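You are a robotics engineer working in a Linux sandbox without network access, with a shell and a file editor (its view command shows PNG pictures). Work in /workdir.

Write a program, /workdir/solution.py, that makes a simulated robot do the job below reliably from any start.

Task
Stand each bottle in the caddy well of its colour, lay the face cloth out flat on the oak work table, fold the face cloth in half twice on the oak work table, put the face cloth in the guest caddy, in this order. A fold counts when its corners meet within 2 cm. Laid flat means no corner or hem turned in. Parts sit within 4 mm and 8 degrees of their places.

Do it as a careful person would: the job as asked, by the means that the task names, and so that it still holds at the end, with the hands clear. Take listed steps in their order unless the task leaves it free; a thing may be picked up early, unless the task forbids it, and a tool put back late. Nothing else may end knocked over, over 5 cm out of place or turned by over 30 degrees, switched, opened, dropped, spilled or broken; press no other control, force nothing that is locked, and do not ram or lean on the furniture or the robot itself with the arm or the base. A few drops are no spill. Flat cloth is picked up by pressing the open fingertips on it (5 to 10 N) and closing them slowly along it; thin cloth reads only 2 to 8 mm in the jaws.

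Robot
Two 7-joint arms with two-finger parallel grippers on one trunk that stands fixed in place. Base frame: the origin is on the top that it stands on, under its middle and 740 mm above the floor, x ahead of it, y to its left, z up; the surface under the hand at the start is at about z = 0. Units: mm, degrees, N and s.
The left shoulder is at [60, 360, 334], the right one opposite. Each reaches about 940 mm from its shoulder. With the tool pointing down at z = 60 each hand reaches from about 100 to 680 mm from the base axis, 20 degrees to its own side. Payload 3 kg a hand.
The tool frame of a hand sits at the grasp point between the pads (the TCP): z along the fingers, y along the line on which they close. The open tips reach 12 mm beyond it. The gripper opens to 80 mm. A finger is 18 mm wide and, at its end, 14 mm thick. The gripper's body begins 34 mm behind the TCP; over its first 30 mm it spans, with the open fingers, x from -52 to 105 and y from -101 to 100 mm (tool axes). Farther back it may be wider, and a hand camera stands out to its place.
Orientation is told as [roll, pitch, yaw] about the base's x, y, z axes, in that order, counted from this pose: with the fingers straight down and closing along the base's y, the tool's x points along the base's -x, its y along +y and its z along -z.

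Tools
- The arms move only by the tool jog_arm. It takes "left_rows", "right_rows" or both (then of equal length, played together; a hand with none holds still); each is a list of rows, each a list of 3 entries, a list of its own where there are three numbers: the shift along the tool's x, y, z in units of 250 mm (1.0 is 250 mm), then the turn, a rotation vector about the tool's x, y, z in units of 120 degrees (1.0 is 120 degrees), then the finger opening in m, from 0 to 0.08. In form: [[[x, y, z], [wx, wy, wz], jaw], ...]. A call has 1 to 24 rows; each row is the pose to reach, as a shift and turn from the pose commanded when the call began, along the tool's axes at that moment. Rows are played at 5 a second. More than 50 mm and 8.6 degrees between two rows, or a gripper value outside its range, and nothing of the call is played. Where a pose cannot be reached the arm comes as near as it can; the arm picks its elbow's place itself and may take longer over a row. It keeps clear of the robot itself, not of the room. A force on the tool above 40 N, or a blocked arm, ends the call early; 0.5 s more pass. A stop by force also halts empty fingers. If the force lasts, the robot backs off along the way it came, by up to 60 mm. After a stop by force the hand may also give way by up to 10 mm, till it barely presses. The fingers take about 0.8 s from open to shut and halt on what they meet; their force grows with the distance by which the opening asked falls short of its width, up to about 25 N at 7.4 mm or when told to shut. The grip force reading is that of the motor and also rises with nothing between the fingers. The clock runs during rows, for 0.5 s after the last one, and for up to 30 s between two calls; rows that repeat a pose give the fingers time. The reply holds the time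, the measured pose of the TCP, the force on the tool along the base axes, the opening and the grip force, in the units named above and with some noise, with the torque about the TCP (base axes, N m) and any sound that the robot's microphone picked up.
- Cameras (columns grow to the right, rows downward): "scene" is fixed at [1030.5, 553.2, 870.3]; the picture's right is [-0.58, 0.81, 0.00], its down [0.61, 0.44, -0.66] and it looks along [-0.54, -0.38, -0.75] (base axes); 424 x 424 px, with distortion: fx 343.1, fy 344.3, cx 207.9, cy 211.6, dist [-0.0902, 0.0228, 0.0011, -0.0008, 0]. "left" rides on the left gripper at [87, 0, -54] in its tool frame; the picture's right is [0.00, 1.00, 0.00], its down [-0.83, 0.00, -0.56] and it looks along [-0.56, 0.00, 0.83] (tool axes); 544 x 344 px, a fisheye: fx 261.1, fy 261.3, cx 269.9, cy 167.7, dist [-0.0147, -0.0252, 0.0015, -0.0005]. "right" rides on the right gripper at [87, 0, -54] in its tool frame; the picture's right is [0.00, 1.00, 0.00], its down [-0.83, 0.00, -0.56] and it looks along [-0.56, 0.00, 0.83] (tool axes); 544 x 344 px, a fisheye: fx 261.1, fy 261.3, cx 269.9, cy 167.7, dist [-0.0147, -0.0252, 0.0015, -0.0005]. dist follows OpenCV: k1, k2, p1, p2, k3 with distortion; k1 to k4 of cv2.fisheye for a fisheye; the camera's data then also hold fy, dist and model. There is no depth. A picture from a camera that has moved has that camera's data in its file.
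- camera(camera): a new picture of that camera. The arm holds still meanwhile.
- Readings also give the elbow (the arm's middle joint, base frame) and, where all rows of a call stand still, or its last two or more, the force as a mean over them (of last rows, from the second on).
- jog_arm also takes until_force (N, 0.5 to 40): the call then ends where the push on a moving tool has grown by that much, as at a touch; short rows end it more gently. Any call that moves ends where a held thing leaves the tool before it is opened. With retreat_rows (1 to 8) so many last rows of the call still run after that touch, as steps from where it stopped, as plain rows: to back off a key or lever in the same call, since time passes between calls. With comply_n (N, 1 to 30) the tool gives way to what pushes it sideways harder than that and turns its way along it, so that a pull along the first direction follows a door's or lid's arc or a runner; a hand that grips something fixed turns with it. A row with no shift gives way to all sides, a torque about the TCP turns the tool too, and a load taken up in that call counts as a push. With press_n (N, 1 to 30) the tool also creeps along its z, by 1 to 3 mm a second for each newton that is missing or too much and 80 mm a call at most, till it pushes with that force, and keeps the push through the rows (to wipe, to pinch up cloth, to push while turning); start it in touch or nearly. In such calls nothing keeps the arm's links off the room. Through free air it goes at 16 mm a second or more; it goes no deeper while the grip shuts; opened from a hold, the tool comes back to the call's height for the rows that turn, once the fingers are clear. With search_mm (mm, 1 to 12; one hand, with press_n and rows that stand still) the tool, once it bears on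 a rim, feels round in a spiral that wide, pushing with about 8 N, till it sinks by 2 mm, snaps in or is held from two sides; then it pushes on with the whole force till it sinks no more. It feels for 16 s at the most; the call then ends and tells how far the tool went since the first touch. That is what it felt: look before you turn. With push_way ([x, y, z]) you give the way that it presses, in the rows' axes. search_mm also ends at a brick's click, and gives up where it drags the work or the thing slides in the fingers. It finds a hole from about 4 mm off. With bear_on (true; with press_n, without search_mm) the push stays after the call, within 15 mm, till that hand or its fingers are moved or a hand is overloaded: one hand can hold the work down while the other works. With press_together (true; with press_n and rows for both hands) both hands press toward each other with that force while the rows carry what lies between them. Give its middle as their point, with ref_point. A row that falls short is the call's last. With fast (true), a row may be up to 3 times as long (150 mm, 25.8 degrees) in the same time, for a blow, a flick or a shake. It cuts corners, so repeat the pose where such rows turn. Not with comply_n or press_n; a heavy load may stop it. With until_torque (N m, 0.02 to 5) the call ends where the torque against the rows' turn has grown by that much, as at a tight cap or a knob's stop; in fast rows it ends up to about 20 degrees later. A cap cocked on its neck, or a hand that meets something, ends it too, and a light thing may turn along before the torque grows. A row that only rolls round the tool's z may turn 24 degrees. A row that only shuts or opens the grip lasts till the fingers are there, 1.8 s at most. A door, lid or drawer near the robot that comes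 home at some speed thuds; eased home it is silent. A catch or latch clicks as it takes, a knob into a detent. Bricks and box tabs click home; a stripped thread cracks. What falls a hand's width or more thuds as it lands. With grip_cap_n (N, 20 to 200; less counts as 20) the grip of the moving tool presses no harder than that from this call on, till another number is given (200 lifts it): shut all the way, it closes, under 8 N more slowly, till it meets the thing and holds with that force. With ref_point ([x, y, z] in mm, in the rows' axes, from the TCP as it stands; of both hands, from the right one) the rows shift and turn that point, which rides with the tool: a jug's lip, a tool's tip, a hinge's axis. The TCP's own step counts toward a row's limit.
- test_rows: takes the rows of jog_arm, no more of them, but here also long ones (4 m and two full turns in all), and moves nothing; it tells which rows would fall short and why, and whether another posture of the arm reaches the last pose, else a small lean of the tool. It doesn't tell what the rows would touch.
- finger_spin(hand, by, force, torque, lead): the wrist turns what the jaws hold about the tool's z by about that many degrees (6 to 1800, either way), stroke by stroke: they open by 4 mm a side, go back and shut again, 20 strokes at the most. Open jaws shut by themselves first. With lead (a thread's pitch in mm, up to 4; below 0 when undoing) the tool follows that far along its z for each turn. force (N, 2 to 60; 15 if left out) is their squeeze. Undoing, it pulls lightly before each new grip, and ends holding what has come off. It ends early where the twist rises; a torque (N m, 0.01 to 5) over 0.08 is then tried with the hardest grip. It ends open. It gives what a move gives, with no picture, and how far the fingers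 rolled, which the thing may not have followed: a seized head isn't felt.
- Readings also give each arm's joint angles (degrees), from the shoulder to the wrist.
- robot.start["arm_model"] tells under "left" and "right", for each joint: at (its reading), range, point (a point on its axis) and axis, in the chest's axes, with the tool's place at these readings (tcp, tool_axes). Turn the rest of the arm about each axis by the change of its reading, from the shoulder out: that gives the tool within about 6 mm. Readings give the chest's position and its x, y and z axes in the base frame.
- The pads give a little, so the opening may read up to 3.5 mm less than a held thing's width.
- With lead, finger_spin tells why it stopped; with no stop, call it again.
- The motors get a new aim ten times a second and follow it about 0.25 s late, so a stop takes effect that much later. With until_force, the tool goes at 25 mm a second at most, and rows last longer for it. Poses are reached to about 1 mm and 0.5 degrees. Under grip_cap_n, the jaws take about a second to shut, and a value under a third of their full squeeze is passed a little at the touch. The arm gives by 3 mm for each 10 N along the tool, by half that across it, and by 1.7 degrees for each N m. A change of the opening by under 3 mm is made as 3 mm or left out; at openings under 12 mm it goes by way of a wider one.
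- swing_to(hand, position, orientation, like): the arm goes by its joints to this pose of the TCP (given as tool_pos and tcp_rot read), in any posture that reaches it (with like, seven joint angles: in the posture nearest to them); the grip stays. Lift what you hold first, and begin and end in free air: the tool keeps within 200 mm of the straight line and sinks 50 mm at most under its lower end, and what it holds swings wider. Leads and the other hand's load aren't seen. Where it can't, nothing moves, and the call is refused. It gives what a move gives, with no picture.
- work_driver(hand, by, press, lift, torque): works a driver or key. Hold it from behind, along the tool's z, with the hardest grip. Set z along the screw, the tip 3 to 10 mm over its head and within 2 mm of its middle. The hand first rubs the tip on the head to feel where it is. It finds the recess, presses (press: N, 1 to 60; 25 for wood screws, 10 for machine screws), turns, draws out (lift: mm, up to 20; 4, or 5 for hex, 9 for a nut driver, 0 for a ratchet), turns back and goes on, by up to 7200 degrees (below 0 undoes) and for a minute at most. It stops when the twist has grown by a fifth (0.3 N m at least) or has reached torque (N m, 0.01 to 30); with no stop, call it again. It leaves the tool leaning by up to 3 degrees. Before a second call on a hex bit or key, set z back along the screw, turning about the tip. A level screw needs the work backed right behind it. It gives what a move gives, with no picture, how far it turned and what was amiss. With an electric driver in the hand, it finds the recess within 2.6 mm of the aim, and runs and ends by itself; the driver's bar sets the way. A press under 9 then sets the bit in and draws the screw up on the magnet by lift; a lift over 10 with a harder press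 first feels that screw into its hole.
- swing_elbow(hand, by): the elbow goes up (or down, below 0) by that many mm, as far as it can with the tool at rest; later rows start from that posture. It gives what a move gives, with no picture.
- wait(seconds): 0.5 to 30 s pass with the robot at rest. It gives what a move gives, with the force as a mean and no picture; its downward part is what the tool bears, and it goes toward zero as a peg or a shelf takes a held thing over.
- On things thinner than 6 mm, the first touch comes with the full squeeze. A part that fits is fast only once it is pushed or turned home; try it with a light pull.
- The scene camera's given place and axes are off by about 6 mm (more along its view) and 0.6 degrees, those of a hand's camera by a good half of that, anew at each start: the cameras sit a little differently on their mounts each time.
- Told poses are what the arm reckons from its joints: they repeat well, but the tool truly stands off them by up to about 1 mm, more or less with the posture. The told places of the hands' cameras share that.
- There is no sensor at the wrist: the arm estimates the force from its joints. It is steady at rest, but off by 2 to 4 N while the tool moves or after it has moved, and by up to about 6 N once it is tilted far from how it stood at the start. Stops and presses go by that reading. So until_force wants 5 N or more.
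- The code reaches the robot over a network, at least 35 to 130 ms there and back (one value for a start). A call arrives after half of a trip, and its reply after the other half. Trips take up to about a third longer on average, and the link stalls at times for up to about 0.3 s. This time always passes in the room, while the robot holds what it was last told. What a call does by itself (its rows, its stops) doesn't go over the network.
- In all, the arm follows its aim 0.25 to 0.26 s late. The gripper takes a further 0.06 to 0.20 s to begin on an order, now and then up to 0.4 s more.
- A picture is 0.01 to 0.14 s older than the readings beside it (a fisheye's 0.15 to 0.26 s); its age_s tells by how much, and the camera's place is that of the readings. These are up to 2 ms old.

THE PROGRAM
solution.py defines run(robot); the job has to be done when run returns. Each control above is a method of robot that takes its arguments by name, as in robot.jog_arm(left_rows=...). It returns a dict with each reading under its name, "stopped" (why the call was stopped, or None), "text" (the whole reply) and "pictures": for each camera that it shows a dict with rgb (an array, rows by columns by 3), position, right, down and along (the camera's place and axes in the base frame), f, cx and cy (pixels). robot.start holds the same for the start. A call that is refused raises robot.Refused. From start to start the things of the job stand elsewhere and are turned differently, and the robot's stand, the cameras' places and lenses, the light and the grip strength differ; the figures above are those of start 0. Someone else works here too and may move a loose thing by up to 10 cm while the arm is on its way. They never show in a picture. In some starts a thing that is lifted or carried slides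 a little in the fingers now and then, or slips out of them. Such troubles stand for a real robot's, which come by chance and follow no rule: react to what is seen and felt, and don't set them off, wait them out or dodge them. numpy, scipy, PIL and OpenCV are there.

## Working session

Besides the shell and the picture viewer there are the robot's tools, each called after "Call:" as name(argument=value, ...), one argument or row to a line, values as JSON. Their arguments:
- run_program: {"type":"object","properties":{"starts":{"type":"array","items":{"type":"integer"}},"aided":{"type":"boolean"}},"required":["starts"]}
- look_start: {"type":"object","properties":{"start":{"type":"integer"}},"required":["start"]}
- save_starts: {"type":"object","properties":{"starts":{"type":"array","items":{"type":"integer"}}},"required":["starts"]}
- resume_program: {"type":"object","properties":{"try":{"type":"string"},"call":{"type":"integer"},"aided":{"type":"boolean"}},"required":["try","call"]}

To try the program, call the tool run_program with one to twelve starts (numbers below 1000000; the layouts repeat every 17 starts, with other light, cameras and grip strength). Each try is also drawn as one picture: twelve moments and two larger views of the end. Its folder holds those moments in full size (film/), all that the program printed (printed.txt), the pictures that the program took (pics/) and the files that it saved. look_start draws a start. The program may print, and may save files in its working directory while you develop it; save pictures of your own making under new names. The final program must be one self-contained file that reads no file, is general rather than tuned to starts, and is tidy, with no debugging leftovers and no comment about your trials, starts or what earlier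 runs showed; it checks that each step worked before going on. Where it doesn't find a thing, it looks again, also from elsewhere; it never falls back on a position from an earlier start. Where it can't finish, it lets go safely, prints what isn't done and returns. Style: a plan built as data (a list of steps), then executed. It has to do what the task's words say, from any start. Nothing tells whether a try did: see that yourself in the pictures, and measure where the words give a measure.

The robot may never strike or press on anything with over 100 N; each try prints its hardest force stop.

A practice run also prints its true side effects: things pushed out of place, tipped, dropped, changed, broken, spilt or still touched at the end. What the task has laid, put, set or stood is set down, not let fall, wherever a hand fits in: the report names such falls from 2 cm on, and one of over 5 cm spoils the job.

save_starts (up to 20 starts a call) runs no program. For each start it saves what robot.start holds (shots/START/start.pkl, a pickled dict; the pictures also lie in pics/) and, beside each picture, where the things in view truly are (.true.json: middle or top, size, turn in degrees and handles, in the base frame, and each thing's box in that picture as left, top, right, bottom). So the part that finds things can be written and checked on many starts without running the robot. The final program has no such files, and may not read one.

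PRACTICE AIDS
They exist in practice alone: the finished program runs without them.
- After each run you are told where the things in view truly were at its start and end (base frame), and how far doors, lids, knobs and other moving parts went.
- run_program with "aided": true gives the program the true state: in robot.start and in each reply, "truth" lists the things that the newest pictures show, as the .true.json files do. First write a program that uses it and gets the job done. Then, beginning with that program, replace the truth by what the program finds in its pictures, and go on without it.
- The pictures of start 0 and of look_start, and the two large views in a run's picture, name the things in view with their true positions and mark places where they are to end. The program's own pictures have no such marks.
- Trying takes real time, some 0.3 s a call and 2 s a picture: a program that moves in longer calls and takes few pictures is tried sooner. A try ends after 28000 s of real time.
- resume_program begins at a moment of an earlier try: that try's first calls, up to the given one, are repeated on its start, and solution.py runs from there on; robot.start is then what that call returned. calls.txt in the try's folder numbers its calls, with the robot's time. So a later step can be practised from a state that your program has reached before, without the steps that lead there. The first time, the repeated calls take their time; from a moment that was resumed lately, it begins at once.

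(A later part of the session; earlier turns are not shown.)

Call:
run_program(
  starts=[412,413,414,415,416,417,418,419,420,421,422,423],
)

```text
start 412: the program ran to its end; ended at 436 s after 212 calls; force stops 0; side effects: none; picture: runs/050_start412/film.png
truly, at the start (base frame, mm): after sun bottle middle [363.0, 275.0, 44.0], turned -102.0 degrees; bath foam bottle middle [443.0, 155.0, 44.0], turned -93.0 degrees; hand wash bottle middle [462.0, 367.0, 39.0], turned -19.0 degrees; bath salts bottle middle [363.0, 155.0, 37.0], turned -75.0 degrees; shampoo bottle middle [403.0, 215.0, 44.0], turned -66.0 degrees; face cloth middle [411.0, -97.0, 12.0], its own corners [[455.0, 22.0, 3.0], [367.0, 68.0, 3.0], [332.0, -218.0, 10.0], [455.0, -262.0, 3.0]], 43% lying open; oak work table top [353.0, -100.0, 0.0], turned -90.0 degrees; toiletries tray middle [403.0, 215.0, 6.0], turned -90.0 degrees; yellow t-shirt middle [641.0, -471.0, 32.0], its own corners (two of the hem, then the upper outer ends) [[562.0, -475.0, 1.0], [634.0, -467.0, 1.0], [690.0, -569.0, 1.0], [586.0, -394.0, 1.0]], the middle of its top edge [725.0, -493.0, 5.0], 20% lying open
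truly, at the end (base frame, mm): after sun bottle middle [497.0, -336.0, 44.0], turned -102.0 degrees; bath foam bottle middle [497.0, -381.0, 44.0], turned -93.0 degrees; hand wash bottle middle [496.0, -424.0, 44.0], turned 116.0 degrees; bath salts bottle middle [496.0, -469.0, 37.0], turned -75.0 degrees; shampoo bottle middle [497.0, -512.0, 44.0], turned -66.0 degrees; face cloth middle [343.0, -427.0, 18.0], its own corners [[276.0, -356.0, 8.0], [284.0, -347.0, 17.0], [273.0, -353.0, 17.0], [273.0, -361.0, 28.0]], 26% lying open; oak work table top [353.0, -100.0, 0.0], turned -90.0 degrees; guest caddy top [341.0, -425.0, 5.0], turned -90.0 degrees; guest caddy middle [378.0, -425.0, 14.0], turned -90.0 degrees; yellow t-shirt middle [641.0, -471.0, 32.0], its own corners (two of the hem, then the upper outer ends) [[562.0, -475.0, 1.0], [634.0, -467.0, 1.0], [690.0, -569.0, 1.0], [586.0, -394.0, 1.0]], the middle of its top edge [725.0, -493.0, 5.0], 20% lying open
stand bottle 5 of 5 in its well: it slipped out of the fingers
The job is done.

start 413: the program ran to its end; ended at 374 s after 184 calls; force stops 0; side effects: none; picture: runs/050_start413/film.png
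truly, at the start (base frame, mm): after sun bottle middle [370.0, 324.0, 44.0], turned -102.0 degrees; bath foam bottle middle [451.0, 205.0, 44.0], turned -93.0 degrees; hand wash bottle middle [440.0, 419.0, 39.0], turned 127.0 degrees; bath salts bottle middle [371.0, 204.0, 37.0], turned -75.0 degrees; shampoo bottle middle [411.0, 265.0, 44.0], turned -66.0 degrees; face cloth middle [344.0, -18.0, 12.0], its own corners [[411.0, 89.0, 3.0], [333.0, 152.0, 3.0], [242.0, -121.0, 10.0], [354.0, -189.0, 3.0]], 43% lying open; oak work table top [353.0, -50.0, 0.0], turned -90.0 degrees; guest caddy top [341.0, -375.0, 5.0], turned -90.0 degrees; toiletries tray middle [411.0, 265.0, 6.0], turned -90.0 degrees; guest caddy middle [378.0, -375.0, 14.0], turned -90.0 degrees; yellow t-shirt middle [641.0, -421.0, 32.0], its own corners (two of the hem, then the upper outer ends) [[562.0, -425.0, 1.0], [634.0, -417.0, 1.0], [690.0, -519.0, 1.0], [586.0, -344.0, 1.0]], the middle of its top edge [725.0, -443.0, 5.0], 20% lying open
truly, at the end (base frame, mm): after sun bottle middle [496.0, -287.0, 44.0], turned -102.0 degrees; bath foam bottle middle [496.0, -332.0, 44.0], turned -93.0 degrees; hand wash bottle middle [497.0, -374.0, 44.0], turned 86.0 degrees; bath salts bottle middle [497.0, -419.0, 37.0], turned -74.0 degrees; shampoo bottle middle [497.0, -463.0, 44.0], turned -65.0 degrees; face cloth middle [335.0, -368.0, 19.0], its own corners [[261.0, -305.0, 8.0], [257.0, -302.0, 13.0], [253.0, -311.0, 19.0], [263.0, -318.0, 26.0]], 25% lying open; oak work table top [353.0, -50.0, 0.0], turned -90.0 degrees; guest caddy top [341.0, -375.0, 5.0], turned -90.0 degrees; guest caddy middle [378.0, -375.0, 14.0], turned -90.0 degrees; yellow t-shirt middle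 [641.0, -421.0, 32.0], its own corners (two of the hem, then the upper outer ends) [[562.0, -425.0, 1.0], [634.0, -417.0, 1.0], [690.0, -519.0, 1.0], [586.0, -344.0, 1.0]], the middle of its top edge [725.0, -443.0, 5.0], 20% lying open
The job is done.

start 414: the program ran to its end; ended at 449 s after 217 calls; force stops 0; side effects: none; picture: runs/050_start414/film.png
truly, at the start (base frame, mm): after sun bottle middle [363.0, 325.0, 44.0], turned -102.0 degrees; bath foam bottle middle [443.0, 205.0, 44.0], turned -93.0 degrees; hand wash bottle middle [492.0, 422.0, 39.0], turned -167.0 degrees; bath salts bottle middle [363.0, 205.0, 37.0], turned -75.0 degrees; shampoo bottle middle [403.0, 265.0, 44.0], turned -66.0 degrees; face cloth middle [376.0, -90.0, 12.0], its own corners [[428.0, 26.0, 3.0], [343.0, 78.0, 3.0], [289.0, -205.0, 10.0], [402.0, -256.0, 6.0]], 42% lying open; oak work table top [353.0, -50.0, 0.0], turned -90.0 degrees; guest caddy top [340.0, -375.0, 5.0], turned -90.0 degrees; toiletries tray middle [403.0, 265.0, 6.0], turned -90.0 degrees
truly, at the end (base frame, mm): after sun bottle middle [496.0, -287.0, 44.0], turned -101.0 degrees; bath foam bottle middle [497.0, -332.0, 44.0], turned -93.0 degrees; hand wash bottle middle [497.0, -374.0, 44.0], turned 154.0 degrees; bath salts bottle middle [496.0, -420.0, 37.0], turned -75.0 degrees; shampoo bottle middle [497.0, -464.0, 44.0], turned -65.0 degrees; face cloth middle [341.0, -378.0, 18.0], its own corners [[267.0, -317.0, 8.0], [264.0, -313.0, 16.0], [260.0, -309.0, 22.0], [274.0, -313.0, 29.0]], 27% lying open; oak work table top [353.0, -50.0, 0.0], turned -90.0 degrees; guest caddy top [341.0, -375.0, 5.0], turned -90.0 degrees; guest caddy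 middle [378.0, -375.0, 14.0], turned -90.0 degrees; yellow t-shirt middle [641.0, -421.0, 32.0], its own corners (two of the hem, then the upper outer ends) [[562.0, -425.0, 1.0], [634.0, -417.0, 1.0], [690.0, -519.0, 1.0], [586.0, -344.0, 1.0]], the middle of its top edge [725.0, -443.0, 5.0], 20% lying open
The job is done.

start 415: the program ran to its end; ended at 364 s after 181 calls; force stops 0; side effects: none; picture: runs/050_start415/film.png
truly, at the start (base frame, mm): after sun bottle middle [313.0, 275.0, 44.0], turned -102.0 degrees; bath foam bottle middle [393.0, 155.0, 44.0], turned -93.0 degrees; hand wash bottle middle [385.0, 368.0, 39.0], turned 127.0 degrees; bath salts bottle middle [313.0, 155.0, 37.0], turned -75.0 degrees; shampoo bottle middle [353.0, 215.0, 44.0], turned -66.0 degrees; face cloth middle [337.0, -141.0, 12.0], its own corners [[389.0, -25.0, 3.0], [303.0, 26.0, 3.0], [252.0, -257.0, 10.0], [365.0, -306.0, 6.0]], 42% lying open; oak work table top [303.0, -100.0, 0.0], turned -90.0 degrees; guest caddy top [290.0, -425.0, 5.0], turned -90.0 degrees; toiletries tray middle [353.0, 215.0, 6.0], turned -90.0 degrees
truly, at the end (base frame, mm): after sun bottle middle [445.0, -337.0, 44.0], turned -102.0 degrees; bath foam bottle middle [446.0, -381.0, 44.0], turned -93.0 degrees; hand wash bottle middle [446.0, -424.0, 44.0], turned 93.0 degrees; bath salts bottle middle [446.0, -470.0, 37.0], turned -75.0 degrees; shampoo bottle middle [447.0, -514.0, 44.0], turned -66.0 degrees; face cloth middle [288.0, -428.0, 19.0], its own corners [[216.0, -362.0, 8.0], [217.0, -359.0, 13.0], [217.0, -354.0, 18.0], [219.0, -357.0, 27.0]], 26% lying open; oak work table top [303.0, -100.0, 0.0], turned -90.0 degrees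; guest caddy top [290.0, -425.0, 5.0], turned -90.0 degrees; guest caddy middle [328.0, -425.0, 14.0], turned -90.0 degrees; yellow t-shirt middle [591.0, -471.0, 32.0], its own corners (two of the hem, then the upper outer ends) [[512.0, -476.0, 1.0], [584.0, -467.0, 1.0], [640.0, -569.0, 1.0], [536.0, -394.0, 1.0]], the middle of its top edge [675.0, -493.0, 5.0], 20% lying open
The job is done.

start 416: the program ran to its end; ended at 346 s after 176 calls; force stops 0; side effects: none; picture: runs/050_start416/film.png
truly, at the start (base frame, mm): after sun bottle middle [381.0, 283.0, 44.0], turned -106.0 degrees; bath foam bottle middle [452.0, 158.0, 44.0], turned -97.0 degrees; hand wash bottle middle [438.0, 283.0, 44.0], turned 102.0 degrees; bath salts bottle middle [373.0, 164.0, 37.0], turned -79.0 degrees; shampoo bottle middle [417.0, 221.0, 44.0], turned -70.0 degrees; face cloth middle [378.0, -87.0, 12.0], its own corners [[429.0, 29.0, 3.0], [344.0, 80.0, 4.0], [292.0, -203.0, 10.0], [412.0, -254.0, 3.0]], 43% lying open; oak work table top [353.0, -100.0, 0.0], turned -90.0 degrees; guest caddy top [340.0, -425.0, 5.0], turned -90.0 degrees; toiletries tray middle [417.0, 221.0, 6.0], turned -94.0 degrees
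truly, at the end (base frame, mm): after sun bottle middle [496.0, -338.0, 44.0], turned -87.0 degrees; bath foam bottle middle [495.0, -381.0, 44.0], turned -97.0 degrees; hand wash bottle middle [496.0, -426.0, 44.0], turned 101.0 degrees; bath salts bottle middle [495.0, -469.0, 37.0], turned -79.0 degrees; shampoo bottle middle [496.0, -513.0, 44.0], turned -70.0 degrees; face cloth middle [338.0, -427.0, 18.0], its own corners [[265.0, -359.0, 8.0], [271.0, -352.0, 13.0], [269.0, -350.0, 18.0], [271.0, -361.0, 27.0]], 26% lying open; oak work table top [353.0, -100.0, 0.0], turned -90.0 degrees; guest caddy top [340.0, -425.0, 5.0], turned -90.0 degrees; guest caddy middle [378.0, -425.0, 14.0], turned -90.0 degrees; yellow t-shirt middle [641.0, -471.0, 32.0], its own corners (two of the hem, then the upper outer ends) [[562.0, -476.0, 1.0], [634.0, -467.0, 1.0], [690.0, -569.0, 1.0], [586.0, -394.0, 1.0]], the middle of its top edge [725.0, -493.0, 5.0], 20% lying open
The job is done.

start 417: the program ran to its end; ended at 353 s after 175 calls; force stops 0; side effects: none; picture: runs/050_start417/film.png
truly, at the start (base frame, mm): after sun bottle middle [313.0, 275.0, 44.0], turned -102.0 degrees; bath foam bottle middle [393.0, 155.0, 44.0], turned -93.0 degrees; hand wash bottle middle [454.0, 292.0, 39.0], turned 46.0 degrees; bath salts bottle middle [313.0, 155.0, 37.0], turned -75.0 degrees; shampoo bottle middle [353.0, 215.0, 44.0], turned -66.0 degrees; face cloth middle [322.0, -113.0, 12.0], its own corners [[381.0, -1.0, 3.0], [299.0, 55.0, 4.0], [228.0, -224.0, 10.0], [344.0, -283.0, 3.0]], 43% lying open; oak work table top [303.0, -100.0, 0.0], turned -90.0 degrees; guest caddy top [290.0, -425.0, 5.0], turned -90.0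 degrees; toiletries tray middle [353.0, 215.0, 6.0], turned -90.0 degrees; yellow t-shirt middle [591.0, -471.0, 32.0], its own corners (two of the hem, then the upper outer ends) [[512.0, -476.0, 1.0], [584.0, -467.0, 1.0], [640.0, -569.0, 1.0], [536.0, -394.0, 1.0]], the middle of its top edge [675.0, -493.0, 5.0], 20% lying open
truly, at the end (base frame, mm): after sun bottle middle [446.0, -337.0, 44.0], turned -102.0 degrees; bath foam bottle middle [447.0, -381.0, 44.0], turned -93.0 degrees; hand wash bottle middle [446.0, -425.0, 44.0], turned 46.0 degrees; bath salts bottle middle [447.0, -469.0, 37.0], turned -75.0 degrees; shampoo bottle middle [446.0, -514.0, 44.0], turned -66.0 degrees; face cloth middle [292.0, -424.0, 18.0], its own corners [[221.0, -356.0, 8.0], [227.0, -346.0, 17.0], [220.0, -351.0, 18.0], [223.0, -361.0, 28.0]], 26% lying open; oak work table top [303.0, -100.0, 0.0], turned -90.0 degrees; guest caddy top [290.0, -425.0, 5.0], turned -90.0 degrees; guest caddy middle [328.0, -425.0, 14.0], turned -90.0 degrees; yellow t-shirt middle [591.0, -471.0, 32.0], its own corners (two of the hem, then the upper outer ends) [[512.0, -476.0, 1.0], [584.0, -467.0, 1.0], [640.0, -569.0, 1.0], [536.0, -394.0, 1.0]], the middle of its top edge [675.0, -493.0, 5.0], 20% lying open
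The job is done.

start 418: the program ran to its end; ended at 386 s after 190 calls; force stops 1, the hardest at 40 N; side effects: none; picture: runs/050_start418/film.png
truly, at the start (base frame, mm): after sun bottle middle [320.0, 273.0, 44.0], turned -98.0 degrees; bath foam bottle middle [408.0, 158.0, 44.0], turned -89.0 degrees; hand wash bottle middle [403.0, 367.0, 39.0], turned -107.0 degrees; bath salts bottle middle [328.0, 153.0, 37.0], turned -71.0 degrees; shampoo bottle middle [364.0, 215.0, 44.0], turned -62.0 degrees; face cloth middle [323.0, -108.0, 12.0], its own corners [[375.0, 8.0, 3.0], [290.0, 60.0, 3.0], [236.0, -223.0, 10.0], [356.0, -275.0, 3.0]], 43% lying open; oak work table top [303.0, -100.0, 0.0], turned -90.0 degrees; toiletries tray middle [364.0, 215.0, 6.0], turned -86.0 degrees; yellow t-shirt middle [591.0, -471.0, 32.0], its own corners (two of the hem, then the upper outer ends) [[512.0, -476.0, 1.0], [584.0, -467.0, 1.0], [640.0, -569.0, 1.0], [536.0, -394.0, 1.0]], the middle of its top edge [675.0, -493.0, 5.0], 20% lying open
truly, at the end (base frame, mm): after sun bottle middle [446.0, -337.0, 44.0], turned -99.0 degrees; bath foam bottle middle [445.0, -382.0, 44.0], turned -90.0 degrees; hand wash bottle middle [447.0, -425.0, 44.0], turned -142.0 degrees; bath salts bottle middle [446.0, -469.0, 37.0], turned -72.0 degrees; shampoo bottle middle [446.0, -514.0, 44.0], turned -62.0 degrees; face cloth middle [288.0, -413.0, 20.0], its own corners [[216.0, -340.0, 8.0], [217.0, -353.0, 17.0], [215.0, -358.0, 21.0], [218.0, -367.0, 26.0]], 24% lying open; oak work table top [303.0, -100.0, 0.0], turned -90.0 degrees; guest caddy top [290.0, -425.0, 5.0], turned -90.0 degrees; guest caddy middle [328.0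, -425.0, 14.0], turned -90.0 degrees; yellow t-shirt middle [591.0, -471.0, 32.0], its own corners (two of the hem, then the upper outer ends) [[512.0, -476.0, 1.0], [584.0, -467.0, 1.0], [640.0, -569.0, 1.0], [536.0, -394.0, 1.0]], the middle of its top edge [675.0, -493.0, 5.0], 20% lying open
stand bottle 5 of 5 in its well: a hand was stopped on its way
The job is done.

start 419: the program ran to its end; ended at 395 s after 195 calls; force stops 0; side effects: none; picture: runs/050_start419/film.png
truly, at the start (base frame, mm): after sun bottle middle [313.0, 375.0, 44.0], turned -102.0 degrees; bath foam bottle middle [393.0, 255.0, 44.0], turned -93.0 degrees; hand wash bottle middle [382.0, 469.0, 39.0], turned 18.0 degrees; bath salts bottle middle [313.0, 255.0, 37.0], turned -75.0 degrees; shampoo bottle middle [353.0, 315.0, 44.0], turned -66.0 degrees; face cloth middle [311.0, -40.0, 12.0], its own corners [[367.0, 74.0, 3.0], [284.0, 128.0, 3.0], [222.0, -153.0, 10.0], [330.0, -206.0, 8.0]], 42% lying open; oak work table top [303.0, 0.0, 0.0], turned -90.0 degrees; guest caddy top [290.0, -325.0, 5.0], turned -90.0 degrees; toiletries tray middle [353.0, 315.0, 6.0], turned -90.0 degrees; yellow t-shirt middle [591.0, -371.0, 32.0], its own corners (two of the hem, then the upper outer ends) [[512.0, -376.0, 1.0], [584.0, -367.0, 1.0], [640.0, -469.0, 1.0], [536.0, -294.0, 1.0]], the middle of its top edge [675.0, -393.0, 5.0], 20% lying open
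truly, at the end (base frame, mm): after sun bottle middle [446.0, -237.0, 44.0], turned -139.0 degrees; bath foam bottle middle [445.0, -281.0, 44.0], turned -93.0 degrees; hand wash bottle middle [445.0, -324.0, 44.0], turned -34.0 degrees; bath salts bottle middle [446.0, -370.0, 37.0], turned -75.0 degrees; shampoo bottle middle [446.0, -413.0, 44.0], turned -66.0 degrees; face cloth middle [290.0, -323.0, 19.0], its own corners [[221.0, -256.0, 8.0], [226.0, -252.0, 12.0], [223.0, -245.0, 16.0], [221.0, -258.0, 26.0]], 26% lying open; oak work table top [303.0, 0.0, 0.0], turned -90.0 degrees; guest caddy top [290.0, -325.0, 5.0], turned -90.0 degrees; yellow t-shirt middle [591.0, -371.0, 32.0], its own corners (two of the hem, then the upper outer ends) [[512.0, -376.0, 1.0], [584.0, -367.0, 1.0], [640.0, -469.0, 1.0], [536.0, -294.0, 1.0]], the middle of its top edge [675.0, -393.0, 5.0], 20% lying open; guest caddy middle [328.0, -325.0, 14.0], turned -90.0 degrees; toiletries tray middle [353.0, 315.0, 6.0], turned -90.0 degrees
The job is done.

start 420: the program ran to its end; ended at 389 s after 185 calls; force stops 0; side effects: none; picture: runs/050_start420/film.png
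truly, at the start (base frame, mm): after sun bottle middle [325.0, 279.0, 44.0], turned -111.0 degrees; bath foam bottle middle [385.0, 148.0, 44.0], turned -102.0 degrees; hand wash bottle middle [438.0, 372.0, 39.0], turned 166.0 degrees; bath salts bottle middle [306.0, 161.0, 37.0], turned -84.0 degrees; shampoo bottle middle [355.0, 213.0, 44.0], turned -75.0 degrees; face cloth middle [327.0, -117.0, 12.0], its own corners [[385.0, -5.0, 3.0], [303.0, 51.0, 3.0], [234.0, -228.0, 10.0], [350.0, -286.0, 3.0]], 43% lying open; oak work table top [303.0, -100.0, 0.0], turned -90.0 degrees; guest caddy top [291.0, -425.0, 5.0], turned -90.0 degrees; toiletries tray middle [355.0, 213.0, 6.0], turned -99.0 degrees; clock case tray middle [503.0, -190.0, -180.0], turned -90.0 degrees; guest caddy middle [328.0, -425.0, 14.0], turned -90.0 degrees; yellow t-shirt middle [591.0, -471.0, 32.0], its own corners (two of the hem, then the upper outer ends) [[512.0, -475.0, 1.0], [584.0, -467.0, 1.0], [640.0, -569.0, 1.0], [536.0, -394.0, 1.0]], the middle of its top edge [675.0, -493.0, 5.0], 20% lying open
truly, at the end (base frame, mm): after sun bottle middle [446.0, -337.0, 44.0], turned -111.0 degrees; bath foam bottle middle [447.0, -381.0, 44.0], turned -102.0 degrees; hand wash bottle middle [446.0, -424.0, 44.0], turned 132.0 degrees; bath salts bottle middle [446.0, -470.0, 37.0], turned -85.0 degrees; shampoo bottle middle [447.0, -513.0, 44.0], turned -76.0 degrees; face cloth middle [289.0, -420.0, 19.0], its own corners [[218.0, -350.0, 8.0], [221.0, -349.0, 14.0], [220.0, -349.0, 19.0], [219.0, -359.0, 26.0]], 24% lying open; oak work table top [303.0, -100.0, 0.0], turned -90.0 degrees; guest caddy top [291.0, -425.0, 5.0], turned -90.0 degrees; guest caddy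 middle [328.0, -425.0, 14.0], turned -90.0 degrees; yellow t-shirt middle [591.0, -471.0, 32.0], its own corners (two of the hem, then the upper outer ends) [[512.0, -475.0, 1.0], [584.0, -467.0, 1.0], [640.0, -569.0, 1.0], [536.0, -394.0, 1.0]], the middle of its top edge [675.0, -493.0, 5.0], 20% lying open
The job is done.

start 421: the program ran to its end; ended at 598 s after 273 calls; force stops 0; side effects: none; picture: runs/050_start421/film.png
truly, at the start (base frame, mm): after sun bottle middle [303.0, 277.0, 44.0], turned -84.0 degrees; bath foam bottle middle [415.0, 186.0, 44.0], turned -75.0 degrees; hand wash bottle middle [357.0, 299.0, 44.0], turned 132.0 degrees; bath salts bottle middle [339.0, 162.0, 37.0], turned -57.0 degrees; shampoo bottle middle [359.0, 232.0, 44.0], turned -48.0 degrees; face cloth middle [356.0, -128.0, 12.0], its own corners [[411.0, -14.0, 3.0], [327.0, 40.0, 3.0], [266.0, -241.0, 10.0], [384.0, -296.0, 3.0]], 43% lying open; oak work table top [303.0, -100.0, 0.0], turned -90.0 degrees; guest caddy top [290.0, -425.0, 5.0], turned -90.0 degrees; toiletries tray middle [359.0, 232.0, 6.0], turned -72.0 degrees; yellow t-shirt middle [591.0, -471.0, 32.0], its own corners (two of the hem, then the upper outer ends) [[512.0, -476.0, 1.0], [584.0, -467.0, 1.0], [640.0, -569.0, 1.0], [536.0, -394.0, 1.0]], the middle of its top edge [675.0, -493.0, 5.0], 20% lying open
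truly, at the end (base frame, mm): after sun bottle middle [446.0, -337.0, 44.0], turned -84.0 degrees; bath foam bottle middle [446.0, -382.0, 44.0], turned -75.0 degrees; hand wash bottle middle [446.0, -425.0, 44.0], turned 133.0 degrees; bath salts bottle middle [446.0, -469.0, 37.0], turned -57.0 degrees; shampoo bottle middle [446.0, -514.0, 44.0], turned -48.0 degrees; face cloth middle [292.0, -427.0, 18.0], its own corners [[211.0, -357.0, 10.0], [224.0, -372.0, 8.0], [223.0, -356.0, 26.0], [217.0, -352.0, 20.0]], 26% lying open; oak work table top [303.0, -100.0, 0.0], turned -90.0 degrees; guest caddy top [290.0, -425.0, 5.0], turned -90.0 degrees; guest caddy middle [328.0, -425.0, 14.0], turned -90.0 degrees; yellow t-shirt middle [591.0, -471.0, 32.0], its own corners (two of the hem, then the upper outer ends) [[512.0, -476.0, 1.0], [584.0, -467.0, 1.0], [640.0, -569.0, 1.0], [536.0, -394.0, 1.0]], the middle of its top edge [675.0, -493.0, 5.0], 20% lying open
lay the cloth out flat: the fingers closed on nothing
The job is done.

start 422: the program ran to its end; ended at 427 s after 212 calls; force stops 0; side effects: none; picture: runs/050_start422/film.png
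truly, at the start (base frame, mm): after sun bottle middle [325.0, 373.0, 44.0], turned -96.0 degrees; bath foam bottle middle [416.0, 261.0, 44.0], turned -87.0 degrees; hand wash bottle middle [432.0, 456.0, 39.0], turned 152.0 degrees; bath salts bottle middle [337.0, 253.0, 37.0], turned -69.0 degrees; shampoo bottle middle [371.0, 317.0, 44.0], turned -60.0 degrees; face cloth middle [378.0, -9.0, 12.0], its own corners [[415.0, 112.0, 3.0], [324.0, 153.0, 3.0], [307.0, -135.0, 10.0], [432.0, -171.0, 3.0]], 43% lying open; oak work table top [303.0, 0.0, 0.0], turned -90.0 degrees; guest caddy top [291.0, -325.0, 5.0], turned -90.0 degrees; toiletries tray middle [371.0, 317.0, 6.0], turned -84.0 degrees
truly, at the end (base frame, mm): after sun bottle middle [446.0, -236.0, 44.0], turned -132.0 degrees; bath foam bottle middle [446.0, -281.0, 44.0], turned -87.0 degrees; hand wash bottle middle [446.0, -324.0, 44.0], turned 23.0 degrees; bath salts bottle middle [447.0, -369.0, 37.0], turned -69.0 degrees; shampoo bottle middle [446.0, -413.0, 44.0], turned -60.0 degrees; face cloth middle [294.0, -331.0, 18.0], its own corners [[237.0, -256.0, 8.0], [237.0, -251.0, 14.0], [231.0, -245.0, 18.0], [229.0, -258.0, 27.0]], 27% lying open; oak work table top [303.0, 0.0, 0.0], turned -90.0 degrees; guest caddy top [291.0, -325.0, 5.0], turned -90.0 degrees; yellow t-shirt middle [591.0, -371.0, 32.0], its own corners (two of the hem, then the upper outer ends) [[512.0, -375.0, 1.0], [584.0, -367.0, 1.0], [640.0, -469.0, 1.0], [536.0, -294.0, 1.0]], the middle of its top edge [675.0, -393.0, 5.0], 20% lying open; guest caddy middle [328.0, -325.0, 14.0], turned -90.0 degrees; toiletries tray middle [371.0, 317.0, 6.0], turned -84.0 degrees
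stand bottle 5 of 5 in its well: it slipped out of the fingers
The job is done.

start 423: the program ran to its end; ended at 357 s after 173 calls; force stops 0; side effects: none; picture: runs/050_start423/film.png
truly, at the start (base frame, mm): after sun bottle middle [313.0, 275.0, 44.0], turned -102.0 degrees; bath foam bottle middle [393.0, 155.0, 44.0], turned -93.0 degrees; hand wash bottle middle [354.0, 347.0, 39.0], turned 39.0 degrees; bath salts bottle middle [313.0, 155.0, 37.0], turned -75.0 degrees; shampoo bottle middle [353.0, 215.0, 44.0], turned -66.0 degrees; face cloth middle [345.0, -77.0, 12.0], its own corners [[398.0, 38.0, 3.0], [313.0, 91.0, 3.0], [257.0, -192.0, 10.0], [376.0, -245.0, 3.0]], 42% lying open; oak work table top [303.0, -100.0, 0.0], turned -90.0 degrees; guest caddy top [290.0, -425.0, 5.0], turned -90.0 degrees; toiletries tray middle [353.0, 215.0, 6.0], turned -90.0 degrees; yellow t-shirt middle [591.0, -471.0, 32.0], its own corners (two of the hem, then the upper outer ends) [[512.0, -476.0, 1.0], [584.0, -467.0, 1.0], [640.0, -569.0, 1.0], [536.0, -394.0, 1.0]], the middle of its top edge [675.0, -493.0, 5.0], 20% lying open
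truly, at the end (base frame, mm): after sun bottle middle [446.0, -337.0, 44.0], turned -102.0 degrees; bath foam bottle middle [447.0, -380.0, 44.0], turned -93.0 degrees; hand wash bottle middle [446.0, -425.0, 44.0], turned 38.0 degrees; bath salts bottle middle [446.0, -470.0, 37.0], turned -75.0 degrees; shampoo bottle middle [446.0, -513.0, 44.0], turned -66.0 degrees; face cloth middle [289.0, -420.0, 19.0], its own corners [[220.0, -350.0, 8.0], [219.0, -351.0, 14.0], [220.0, -352.0, 20.0], [221.0, -360.0, 27.0]], 25% lying open; oak work table top [303.0, -100.0, 0.0], turned -90.0 degrees; guest caddy top [290.0, -425.0, 5.0], turned -90.0 degrees; guest caddy middle [328.0, -425.0, 14.0], turned -90.0 degrees; yellow t-shirt middle [591.0, -471.0, 32.0], its own corners (two of the hem, then the upper outer ends) [[512.0, -476.0, 1.0], [584.0, -467.0, 1.0], [640.0, -569.0, 1.0], [536.0, -394.0, 1.0]], the middle of its top edge [675.0, -493.0, 5.0], 20% lying open
The job is done.
```

View /workdir/runs/050_start418/film.png

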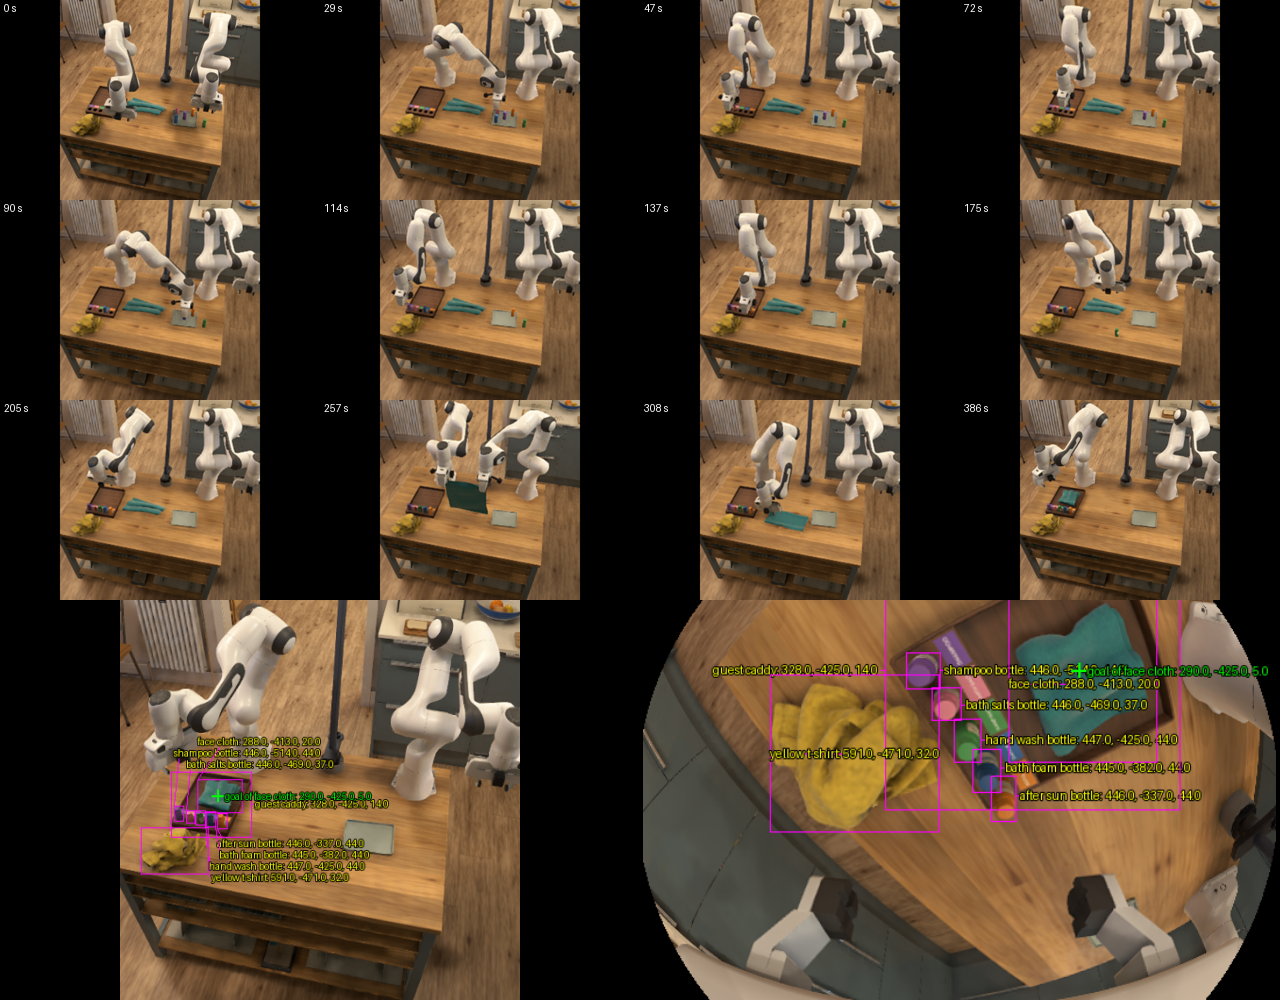

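```bash
cd /workdir && cat src/10_head.py src/60_rig.py; ls dev; cat runs/050_start418/printed.txt; grep -n -i "stop" runs/050_start418/calls.txt | head
```

```text
"""Stand five bottles in their caddy wells, then spread, fold and stow a face cloth.

Units are mm and degrees in the base frame. A pose is [x, y, z, roll, pitch, yaw].
"""
import itertools
import math
from contextlib import suppress
from dataclasses import dataclass
from functools import partial
from typing import Callable

import cv2
import numpy as np
from scipy.optimize import least_squares, linear_sum_assignment
from scipy.spatial.transform import Rotation

HANDS = ("left", "right")
SHOULDER = {"left": np.array([60.0, 360.0, 334.0]), "right": np.array([60.0, -360.0, 334.0])}
STRETCH = (240.0, 700.0)                        # usable distance from shoulder to wrist
ACROSS_TRUNK = 73.0                             # how far an arm may swing toward the other side
WRIST_MIDDLE = {"left": -45.0, "right": 45.0}   # yaw against the arm's direction in the middle of the wrist's range
TOOL_DOWN = np.diag([-1.0, 1.0, -1.0])
GRIPPER_BODY = np.array([(-52.0, -101.0, -150.0), (105.0, 101.0, -34.0)])      # a box in the tool's axes
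UP = np.array([0.0, 0.0, 1.0])
TABLE_AREA = (110.0, 750.0, -640.0, 620.0)      # x and y limits of the searched table top

HUES = {"orange": 28.0, "green": 106.0, "blue": 215.0, "purple": 290.0, "pink": 352.0}
CLOTH_HUE = 172.0
OAK = np.array([1.0, 0.73, 0.46])               # red, green and blue of oak under even light

BOTTLE_RADIUS = 13.7
TALL_BOTTLE = (58.0, 78.0, 10.0)                # height of the body, whole height, radius of the cap
BOTTLE_SHAPES = {"pink": (44.0, 64.0, 10.0)}
WELL_PITCH, WELL_RADIUS, WELL_TOP, CADDY_FLOOR = 44.0, 14.7, 28.0, 5.0
LABEL_BEHIND, BAY_BEHIND = 32.0, 155.0          # from the row of wells to the labels and the cloth bay
CADDY_HALF_WIDTH, CADDY_BEHIND, CADDY_AHEAD = 116.0, 267.0, 28.0
CLOTH_SIDE = 300.0


class Failure(Exception):
    """A step that cannot be done."""


class Setback(Exception):
    """An attempt that went wrong and is worth another."""


# ---------------------------------------------------------------- geometry

def pose(xy, z, yaw=0.0, pitch=0.0, roll=0.0):
    return np.array([xy[0], xy[1], z, roll, pitch, yaw], float)


def axes(p):
    return Rotation.from_euler("xyz", p[3:], degrees=True).as_matrix() @ TOOL_DOWN


def heading(angle):
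    return np.array([math.cos(math.radians(angle)), math.sin(math.radians(angle))])


def bearing(v):
    return math.degrees(math.atan2(v[1], v[0]))


def wrap(angle, period=360.0):
    return (angle + period / 2) % period - period / 2


def length(v):
    return float(np.linalg.norm(v))


def unit(v):
    return np.asarray(v, float) / max(length(v), 1e-9)


def across(v):
    """A level direction turned a quarter to the left."""
    return np.array([-v[1], v[0]])


def circle(count):
    angles = np.linspace(0, 2 * np.pi, count, endpoint=False)
    return np.stack([np.cos(angles), np.sin(angles)], -1)


def at_height(xy, z):
    xy = np.asarray(xy, float)
    return np.concatenate([xy, np.broadcast_to(z, xy.shape[:-1])[..., None]], -1)


def stretch(hand, p):
    """Distance from the shoulder to the wrist's centre at a tool pose."""
    along = axes(p)[:, 2]
    to_shoulder = SHOULDER[hand] - (p[:3] - 207 * along)
    axial = to_shoulder @ along
    return math.hypot(axial, length(to_shoulder - axial * along) - 88)


def azimuth(hand, p):
    return bearing(p[:2] - SHOULDER[hand][:2])


def wrist_turn(hand, p):
    """How far a pose turns the wrist from the middle of its range."""
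    return wrap(p[5] - azimuth(hand, p) - WRIST_MIDDLE[hand])


def reaches(hand, *poses):
    return all(STRETCH[0] <= stretch(hand, p) <= STRETCH[1] and abs(wrist_turn(hand, p)) < 155
               and -np.sign(SHOULDER[hand][1]) * azimuth(hand, p) < ACROSS_TRUNK for p in poses)


def hand_room(p, opening, points):
    """Distance from the fingers and the gripper's body to the nearest of some points."""
    local = (points - p[:3]) @ axes(p)
    fingers = np.array([(-10, -opening / 2 - 20, -34), (10, opening / 2 + 20, 12)])
    return min(np.linalg.norm(local - np.clip(local, *box), axis=1).min(initial=99.0) for box in (fingers, GRIPPER_BODY))


def at_level(p, z):
    return np.array([p[0], p[1], z, *p[3:]])


def shifted(p, by):
    return p + [*by, 0, 0, 0, 0]


def raised(p, by):
    return p + [0, 0, by, 0, 0, 0]


# ---------------------------------------------------------------- the robot

PARK = {"left": pose((330, 600), 330), "right": pose((430, -470), 300, 60)}


class Rig:
    """The robot, driven by poses in the base frame."""

    def __init__(self, robot):
        self.robot = robot
        self.state = dict(robot.start)
        self.jaw = {hand: 80.0 for hand in HANDS}
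        self.mount = {hand: np.zeros(6) for hand in HANDS}
        self.gains = {hand: oak_gains(robot.start["pictures"][hand]["rgb"]) for hand in HANDS}

    def call(self, control, **arguments):
        reply = getattr(self.robot, control)(**arguments)
        self.state.update(reply)
        return reply

    def pose(self, hand):
        return np.array([*self.state[hand + "_tool_pos"], *self.state[hand + "_tcp_rot"]], float)

    def width(self, hand):
        return self.state[hand + "_width"]

    def look(self, hand):
        picture = self.call("camera", camera=hand)["pictures"][hand]
        return View(picture, self.mount[hand], self.gains[hand], self.width(hand))

    def play(self, tracks, **options):
        """Play lists of (pose, opening), one per hand. False if the robot stopped or fell short."""
        for first in range(0, len(next(iter(tracks.values()))), 24):
            rows = {}
            for hand, track in tracks.items():
                here = self.pose(hand)
                back = axes(here).T
                rows[hand + "_rows"] = [
                    [(back @ (p[:3] - here[:3]) / 250).tolist(),
                     (Rotation.from_matrix(back @ axes(p)).as_rotvec(degrees=True) / 120).tolist(),
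                     min(max(float(jaw), 0.0), 80.0) / 1000] for p, jaw in track[first:first + 24]]
                self.jaw[hand] = track[first:first + 24][-1][1]
            reply = self.call("jog_arm", **rows, **options)
            if "left the tool" in (reply["stopped"] or "") and "press_n" not in options:
                raise Setback("it slipped out of the fingers")
            if reply["stopped"] or "out of reach" in reply["text"]:
                return False
        return True

    def _tracks(self, goals, jaw=None, step=42.0, rest=0):
        """Rows for each named hand along straight lines through a pose or a list of poses."""
        legs = {hand: [self._unwound(hand, p) for p in (self.pose(hand), *np.atleast_2d(goal))] for hand, goal in goals.items()}
        tracks = {hand: [] for hand in goals}
        for k in range(1, len(next(iter(legs.values())))):
            changes = [way[k] - way[k - 1] for way in legs.values()]
            count = max(1, *(math.ceil(max(length(c[:3]) / step, length(c[3:]) / 7.6)) for c in changes))
            for hand, way in legs.items():
                opening = self.jaw[hand] if jaw is None else jaw
                tracks[hand] += [(self._skirt(hand, p), opening) for p in np.linspace(way[k - 1], way[k], count + 1)[1:]]
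        return {hand: track + track[-1:] * rest for hand, track in tracks.items()}

    @staticmethod
    def _unwound(hand, p):
        """The same pose with its yaw counted the way that the wrist can turn."""
        return np.array([*p[:5], azimuth(hand, p) + WRIST_MIDDLE[hand] + wrist_turn(hand, p)])

    @staticmethod
    def _skirt(hand, p):
        """Bend a path outward where it would pass too near the arm's own base."""
        p = p.copy()
        outward = unit(p[:2] - SHOULDER[hand][:2])
        while stretch(hand, p) < STRETCH[0] - 8:
            p[:2] += outward
        return p

    def move(self, goals, jaw=None, step=42.0, rest=0, **options):
        if not self.play(self._tracks(goals, jaw, step, rest), **options):
            raise Setback("a hand was stopped on its way")

    def travel(self, goals, clearance=0.0, jaw=None, rest=2):
        """Go to poses over whatever stands lower than the TCP height `clearance`."""
        ways = {}
        for hand, goal in goals.items():
            here = self.pose(hand)
            if length(goal[:2] - here[:2]) < 25:
                ways[hand] = np.linspace(here, goal, 4)[1:] if len(goals) > 1 else [goal]
            else:
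                ways[hand] = [raised(here, max(clearance - here[2], 0)), raised(goal, max(clearance - goal[2], 0)), goal]
        self.move(ways, jaw=jaw, rest=rest)

    def settle(self, hand, goal, within=0.3):
        """Take out what is left of a small position error."""
        for _ in range(3):
            if length(self.pose(hand)[:3] - goal[:3]) <= within:
                return
            self.move({hand: goal}, rest=2)

    def grip(self, hands, opening):
        self.play({hand: [(self.pose(hand), opening)] * 3 for hand in hands})

    def touch(self, hand, goal, force=6.0, step=5.0):
        """Move gently toward a pose; True if something stopped the hand."""
        return not self.play(self._tracks({hand: goal}, step=step), until_force=force)

    def let_go(self):
        """Lower whatever the hands still hold until it is borne, open the fingers and lift the hands."""
        for hand in HANDS:
            if self.jaw[hand] == 0:
                if self.width(hand) > 2 and self.pose(hand)[2] > 20:
                    with suppress(Setback):
                        self.touch(hand, at_level(self.pose(hand), 20.0))
                self.grip([hand], 52)
        for hand in HANDS:
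            if self.pose(hand)[2] < 140:
                with suppress(Setback):
                    self.move({hand: at_level(self.pose(hand), 150.0)})

    def park(self, hands=HANDS):
        for hand in hands:
            if not self.parked([hand]):
                self.travel({hand: PARK[hand]}, 180, rest=0)

    def parked(self, hands=HANDS):
        return all(length(self.pose(hand)[:3] - PARK[hand][:3]) < 20 for hand in hands)

    def make_way_for(self, hand):
        self.park([other for other in HANDS if other != hand])

    def look_from(self, hand, lookout):
        self.make_way_for(hand)
        self.travel({hand: lookout}, 200, jaw=80)
        return self.look(hand)
base.py
c1.py
c2.py
c3.py
c4.py
c5.py
c6.py
cad.py
cam0.py
cl.py
core0.py
cu.py
cv1.py
d1.py
d2.py
devlog.py
e1.py
e2.py
e3.py
e4.py
edit.py
ext.py
f1.py
f1g.py
f2.py
fg.py
final.py
geo.py
hj.py
hook.py
hv.py
l1.py
lab.py
lg.sh
lib0.py
ly.py
ly2.py
ly3.py
m1.py
mk.sh
mon.py
mon2.py
moved.py
multi.py
none.py
off.py
opt2.py
r1.py
r2.py
r3.py
r4.py
rec.sh
rg.py
rg2.py
room.py
s1.py
s10.py
s11.py
s2.py
s3.py
s4.py
s5.py
s6.py
s7.py
s8.py
s9.py
sheet.py
sq.sh
st.py
t1.py
t2.py
t3.py
t4.py
t5.py
t6.py
t7.py
t8.py
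tk.py
tl.py
ts.py
tt.py
un.py
up3.py
up4.py
v2.py
v3.py
stand bottle 5 of 5 in its well: a hand was stopped on its way
The job is done.
```

```bash
cd /workdir && cat dev/st.py | head -30; cat > dev/sh.py <<'E'
import sys,glob,re,numpy as np
np.set_printoptions(precision=0,suppress=True,linewidth=200)
nums=lambda s:[float(x) for x in re.findall(r'-?\d+\.?\d*',s)]
rows=[]
for pre in sys.argv[1:]:
  for d in sorted(glob.glob(f'/workdir/runs/{pre}_*')):
    try: L=open(d+'/log.txt').read().splitlines()
    except: continue
    q=None;bes=None;f2=None;w=None
    for l in L:
        s=l.split('] ',1)[-1]
        if s.startswith('quad') and 'TRUE' in s:
            v=nums(s); q=dict(c=np.array(v[:8]).reshape(4,2),s=np.array(v[8:12]),mis=v[12],t=np.array(v[13:25]).reshape(4,3),top=v[25])
        if s.startswith('nip'): w=nums(s)[:2]
        if s.startswith('FOLD2'): f2=q
        if s.startswith('slide') : pass
        if s.startswith('STOWED'):
            def g(q):
                t=q['t']; o=np.argsort(t[:,2]); t=t[o]
                return (t[1:,1]-t[0,1]), max(np.linalg.norm(a[:2]-b[:2]) for a in t for b in t)
            mid=nums(s.split('mid')[1])[:2]
            if f2 is None: continue
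            print(d[14:], 'F2',g(f2)[0],'%2.0f'%g(f2)[1],'top %2.0f'%f2['top'],'| nip',w,'| ST',g(q)[0],'%2.0f'%g(q)[1],'mid',mid,'sides',q['s'],'top',q['top'])
E
python3 dev/sh.py 039 040 041 048
```

```text
import sys,glob,re,numpy as np
nums=lambda s:[float(x) for x in re.findall(r'-?\d+\.?\d*',s)]
out=[]
for pre in sys.argv[1:]:
  for d in sorted(glob.glob(f'/workdir/runs/{pre}*')):
    L=open(d+'/log.txt').read().split('\n'); st={}; var=''
    for l in L:
        m=re.search(r'\] (FOLD2|NIP|LAID|BACK|STOWED) (.*)',l)
        if m: st[m.group(1)]=nums(m.group(2))
        if '] VAR' in l: var=l.split('VAR')[1].replace("'",'').replace('opening=','').replace('outside=','').replace('tilt=','').replace('scoop=','')
    if 'STOWED' not in st: out.append((var,d+' no stow')); continue
    g=lambda k:np.array(st[k][:9]).reshape(3,3)[:,:2]
    f=lambda a:' '.join(f'{x:3.0f},{y:3.0f}' for x,y in a)
    mid=[l for l in L if '] STOWED' in l][-1].split('mid')[1].split('bay')[0]
    s=f"{d.split('start')[-1]:>4} F2 {f(g('FOLD2'))} ={st['FOLD2'][9]:2.0f}"
    for k in ('NIP','LAID','BACK'):
        if k in st: dd=g(k)-g('FOLD2'); s+=f" {k[0]} {dd[1,1]:3.0f}{dd[2,1]:4.0f}"
    s+=f" | d {f(g('STOWED')-g('FOLD2'))} -> {st['STOWED'][9]:2.0f} mid{mid}"+(f"w{st['NIP'][-1]}" if 'NIP' in st else '')
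    out.append((var,s))
last=None
for v,s in sorted(out):
    if v!=last: print('#',v); last=v
    print(s)
039_start326 F2 [ 3. 10.  0.] 11 top 36 | nip [23.4, 13.6] | ST [-4.  7. -5.] 16 mid [4.0, -7.0] sides [146. 153. 154. 161.] top 37.0
039_start328 F2 [ 4. 12.  3.] 12 top 38 | nip [24.5, 12.5] | ST [-1.  8. -1.]  9 mid [0.0, 90.0] sides [149. 158. 153. 138.] top 51.0
039_start329 F2 [ 6. 12.  3.] 12 top 37 | nip [24.2, 10.7] | ST [ 6.  8. -7.] 16 mid [-2.0, 0.0] sides [141. 159. 155. 165.] top 43.0
039_start329 F2 [ 0.  9. -1.] 13 top 39 | nip [23.6, 9.9] | ST [ -1.  -3. -16.] 19 mid [5.0, 3.0] sides [142. 144. 158. 151.] top 46.0
039_start330 F2 [11. 13. 11.] 13 top 38 | nip [24.2, 11.4] | ST [  1.   4. -10.] 17 mid [-1.0, -4.0] sides [149. 161. 159. 158.] top 40.0
039_start332 F2 [10. 13.  8.] 13 top 38 | nip [24.5, 10.6] | ST [ 6.  0. -7.] 13 mid [6.0, 0.0] sides [147. 153. 155. 159.] top 39.0
039_start333 F2 [ 3.  3. -8.] 11 top 35 | nip [24.3, 9.0] | ST [2. 9. 1.]  9 mid [1.0, 1.0] sides [152. 146. 154. 162.] top 39.0
039_start334 F2 [ 6. 13.  9.] 13 top 38 | nip [24.3, 10.1] | ST [ 1.  6. -1.] 10 mid [6.0, 96.0] sides [144. 153. 152. 144.] top 51.0
039_start334 F2 [ 1.  6. -1.] 10 top 51 | nip [28.6, 9.9] | ST [  4.   6. -10.] 17 mid [0.0, 7.0] sides [128. 154. 151. 165.] top 41.0
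039_start335 F2 [ 8. 14.  8.] 14 top 37 | nip [24.9, 9.6] | ST [ 5.  1. -8.] 18 mid [2.0, -2.0] sides [142. 167. 152. 156.] top 38.0
039_start335 F2 [-41. -35.  -7.] 41 top 37 | nip [25.4, 11.0] | ST [35.  5. 19.] 36 mid [11.0, 3.0] sides [143. 152. 151. 174.] top 39.0
040_start336 F2 [ 6. 11.  8.] 13 top 33 | nip [23.4, 11.2] | ST [ 5.  4. -2.]  7 mid [0.0, 5.0] sides [145. 152. 156. 156.] top 43.0
040_start337 F2 [ 7. -2.  0.] 11 top 40 | nip [23.2, 16.6] | ST [ 3. -9. -6.] 14 mid [-2.0, -7.0] sides [148. 157. 151. 150.] top 42.0
040_start338 F2 [2. 6. 0.]  7 top 41 | nip [23.9, 11.7] | ST [-2.  4. -2.] 11 mid [-1.0, -1.0] sides [153. 157. 157. 157.] top 41.0
040_start339 F2 [ 4.  2. -1.]  8 top 41 | nip [25.1, 9.5] | ST [ 5.  2. -4.] 13 mid [1.0, -6.0] sides [144. 160. 154. 153.] top 42.0
040_start340 F2 [ 2.  3. -3.]  9 top 39 | nip [23.7, 10.3] | ST [ -2.  -7. -15.] 15 mid [-7.0, 96.0] sides [143. 153. 155. 129.] top 51.0
040_start340 F2 [ 2.  3. -3.]  9 top 39 | nip [31.1, 12.9] | ST [ -8. -13. -25.] 25 mid [-6.0, 2.0] sides [143. 148. 156. 151.] top 44.0
040_start341 F2 [ 3. -1. -3.]  7 top 41 | nip [24.1, 15.1] | ST [  1. -16. -22.] 25 mid [0.0, 7.0] sides [142. 161. 159. 166.] top 43.0
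040_start342 F2 [ 5.  1. -3.] 11 top 42 | nip [23.7, 10.1] | ST [10.  9.  3.] 14 mid [2.0, 3.0] sides [147. 151. 161. 160.] top 42.0
040_start343 F2 [ 8. 11.  6.] 12 top 41 | nip [24.6, 8.8] | ST [0. 5. 0.] 11 mid [5.0, 5.0] sides [138. 146. 156. 156.] top 43.0
040_start345 F2 [10. 22. 21.] 23 top 48 | nip [24.2, 10.1] | ST [12. 15. 11.] 15 mid [1.0, 8.0] sides [135. 147. 153. 156.] top 42.0
040_start348 F2 [ 4. 12.  2.] 12 top 40 | nip [24.4, 10.9] | ST [ 1.  8. -6.] 14 mid [3.0, -4.0] sides [146. 158. 150. 163.] top 36.0
040_start349 F2 [ 5. 17. 10.] 17 top 38 | nip [24.2, 11.5] | ST [ 2.  9. -3.] 15 mid [2.0, 2.0] sides [149. 146. 154. 151.] top 41.0
041_start346 F2 [ 6. 13.  5.] 13 top 41 | nip [23.9, 10.0] | ST [ 4. 15.  3.] 15 mid [-2.0, -1.0] sides [140. 167. 152. 164.] top 42.0
041_start350 F2 [5. 8. 4.]  8 top 40 | nip [24.3, 12.1] | ST [-3. -1. -4.]  6 mid [-4.0, 0.0] sides [132. 164. 154. 149.] top 41.0
041_start352 F2 [ 5. 12.  5.] 12 top 40 | nip [23.4, 11.6] | ST [ 8. 10. -2.] 12 mid [1.0, -2.0] sides [142. 159. 150. 165.] top 38.0
041_start353 F2 [8. 8. 6.] 12 top 41 | nip [23.6, 10.7] | ST [-1.  2. -1.]  7 mid [-1.0, -4.0] sides [145. 157. 154. 151.] top 43.0
041_start354 F2 [7. 9. 6.] 14 top 41 | nip [24.2, 13.4] | ST [-12.  -6. -12.] 13 mid [3.0, 5.0] sides [136. 152. 153. 145.] top 44.0
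041_start355 F2 [ 4. 10. -1.] 11 top 41 | nip [24.5, 10.7] | ST [ 3.  7. -8.] 17 mid [0.0, 0.0] sides [139. 159. 153. 167.] top 42.0
041_start356 F2 [6. 8. 5.]  9 top 41 | nip [25.4, 15.6] | ST [ 9.  8. -2.] 11 mid [-3.0, 4.0] sides [138. 151. 154. 163.] top 40.0
041_start357 F2 [ 7. 10.  6.] 10 top 40 | nip [23.4, 13.9] | ST [ 4.  4. -8.] 14 mid [-3.0, -4.0] sides [145. 162. 150. 158.] top 37.0
041_start358 F2 [1. 8. 0.] 11 top 40 | nip [23.8, 12.6] | ST [-12.  -6. -18.] 18 mid [1.0, 6.0] sides [136. 146. 153. 150.] top 43.0
041_start359 F2 [6. 6. 4.] 12 top 43 | nip [23.6, 16.5] | ST [  3.  -2. -13.] 16 mid [-4.0, 5.0] sides [136. 143. 151. 154.] top 47.0
041_start360 F2 [ 2.  8. -3.] 11 top 39 | nip [25.0, 9.4] | ST [ 3.  6. -7.] 14 mid [2.0, -1.0] sides [141. 160. 154. 165.] top 40.0
```

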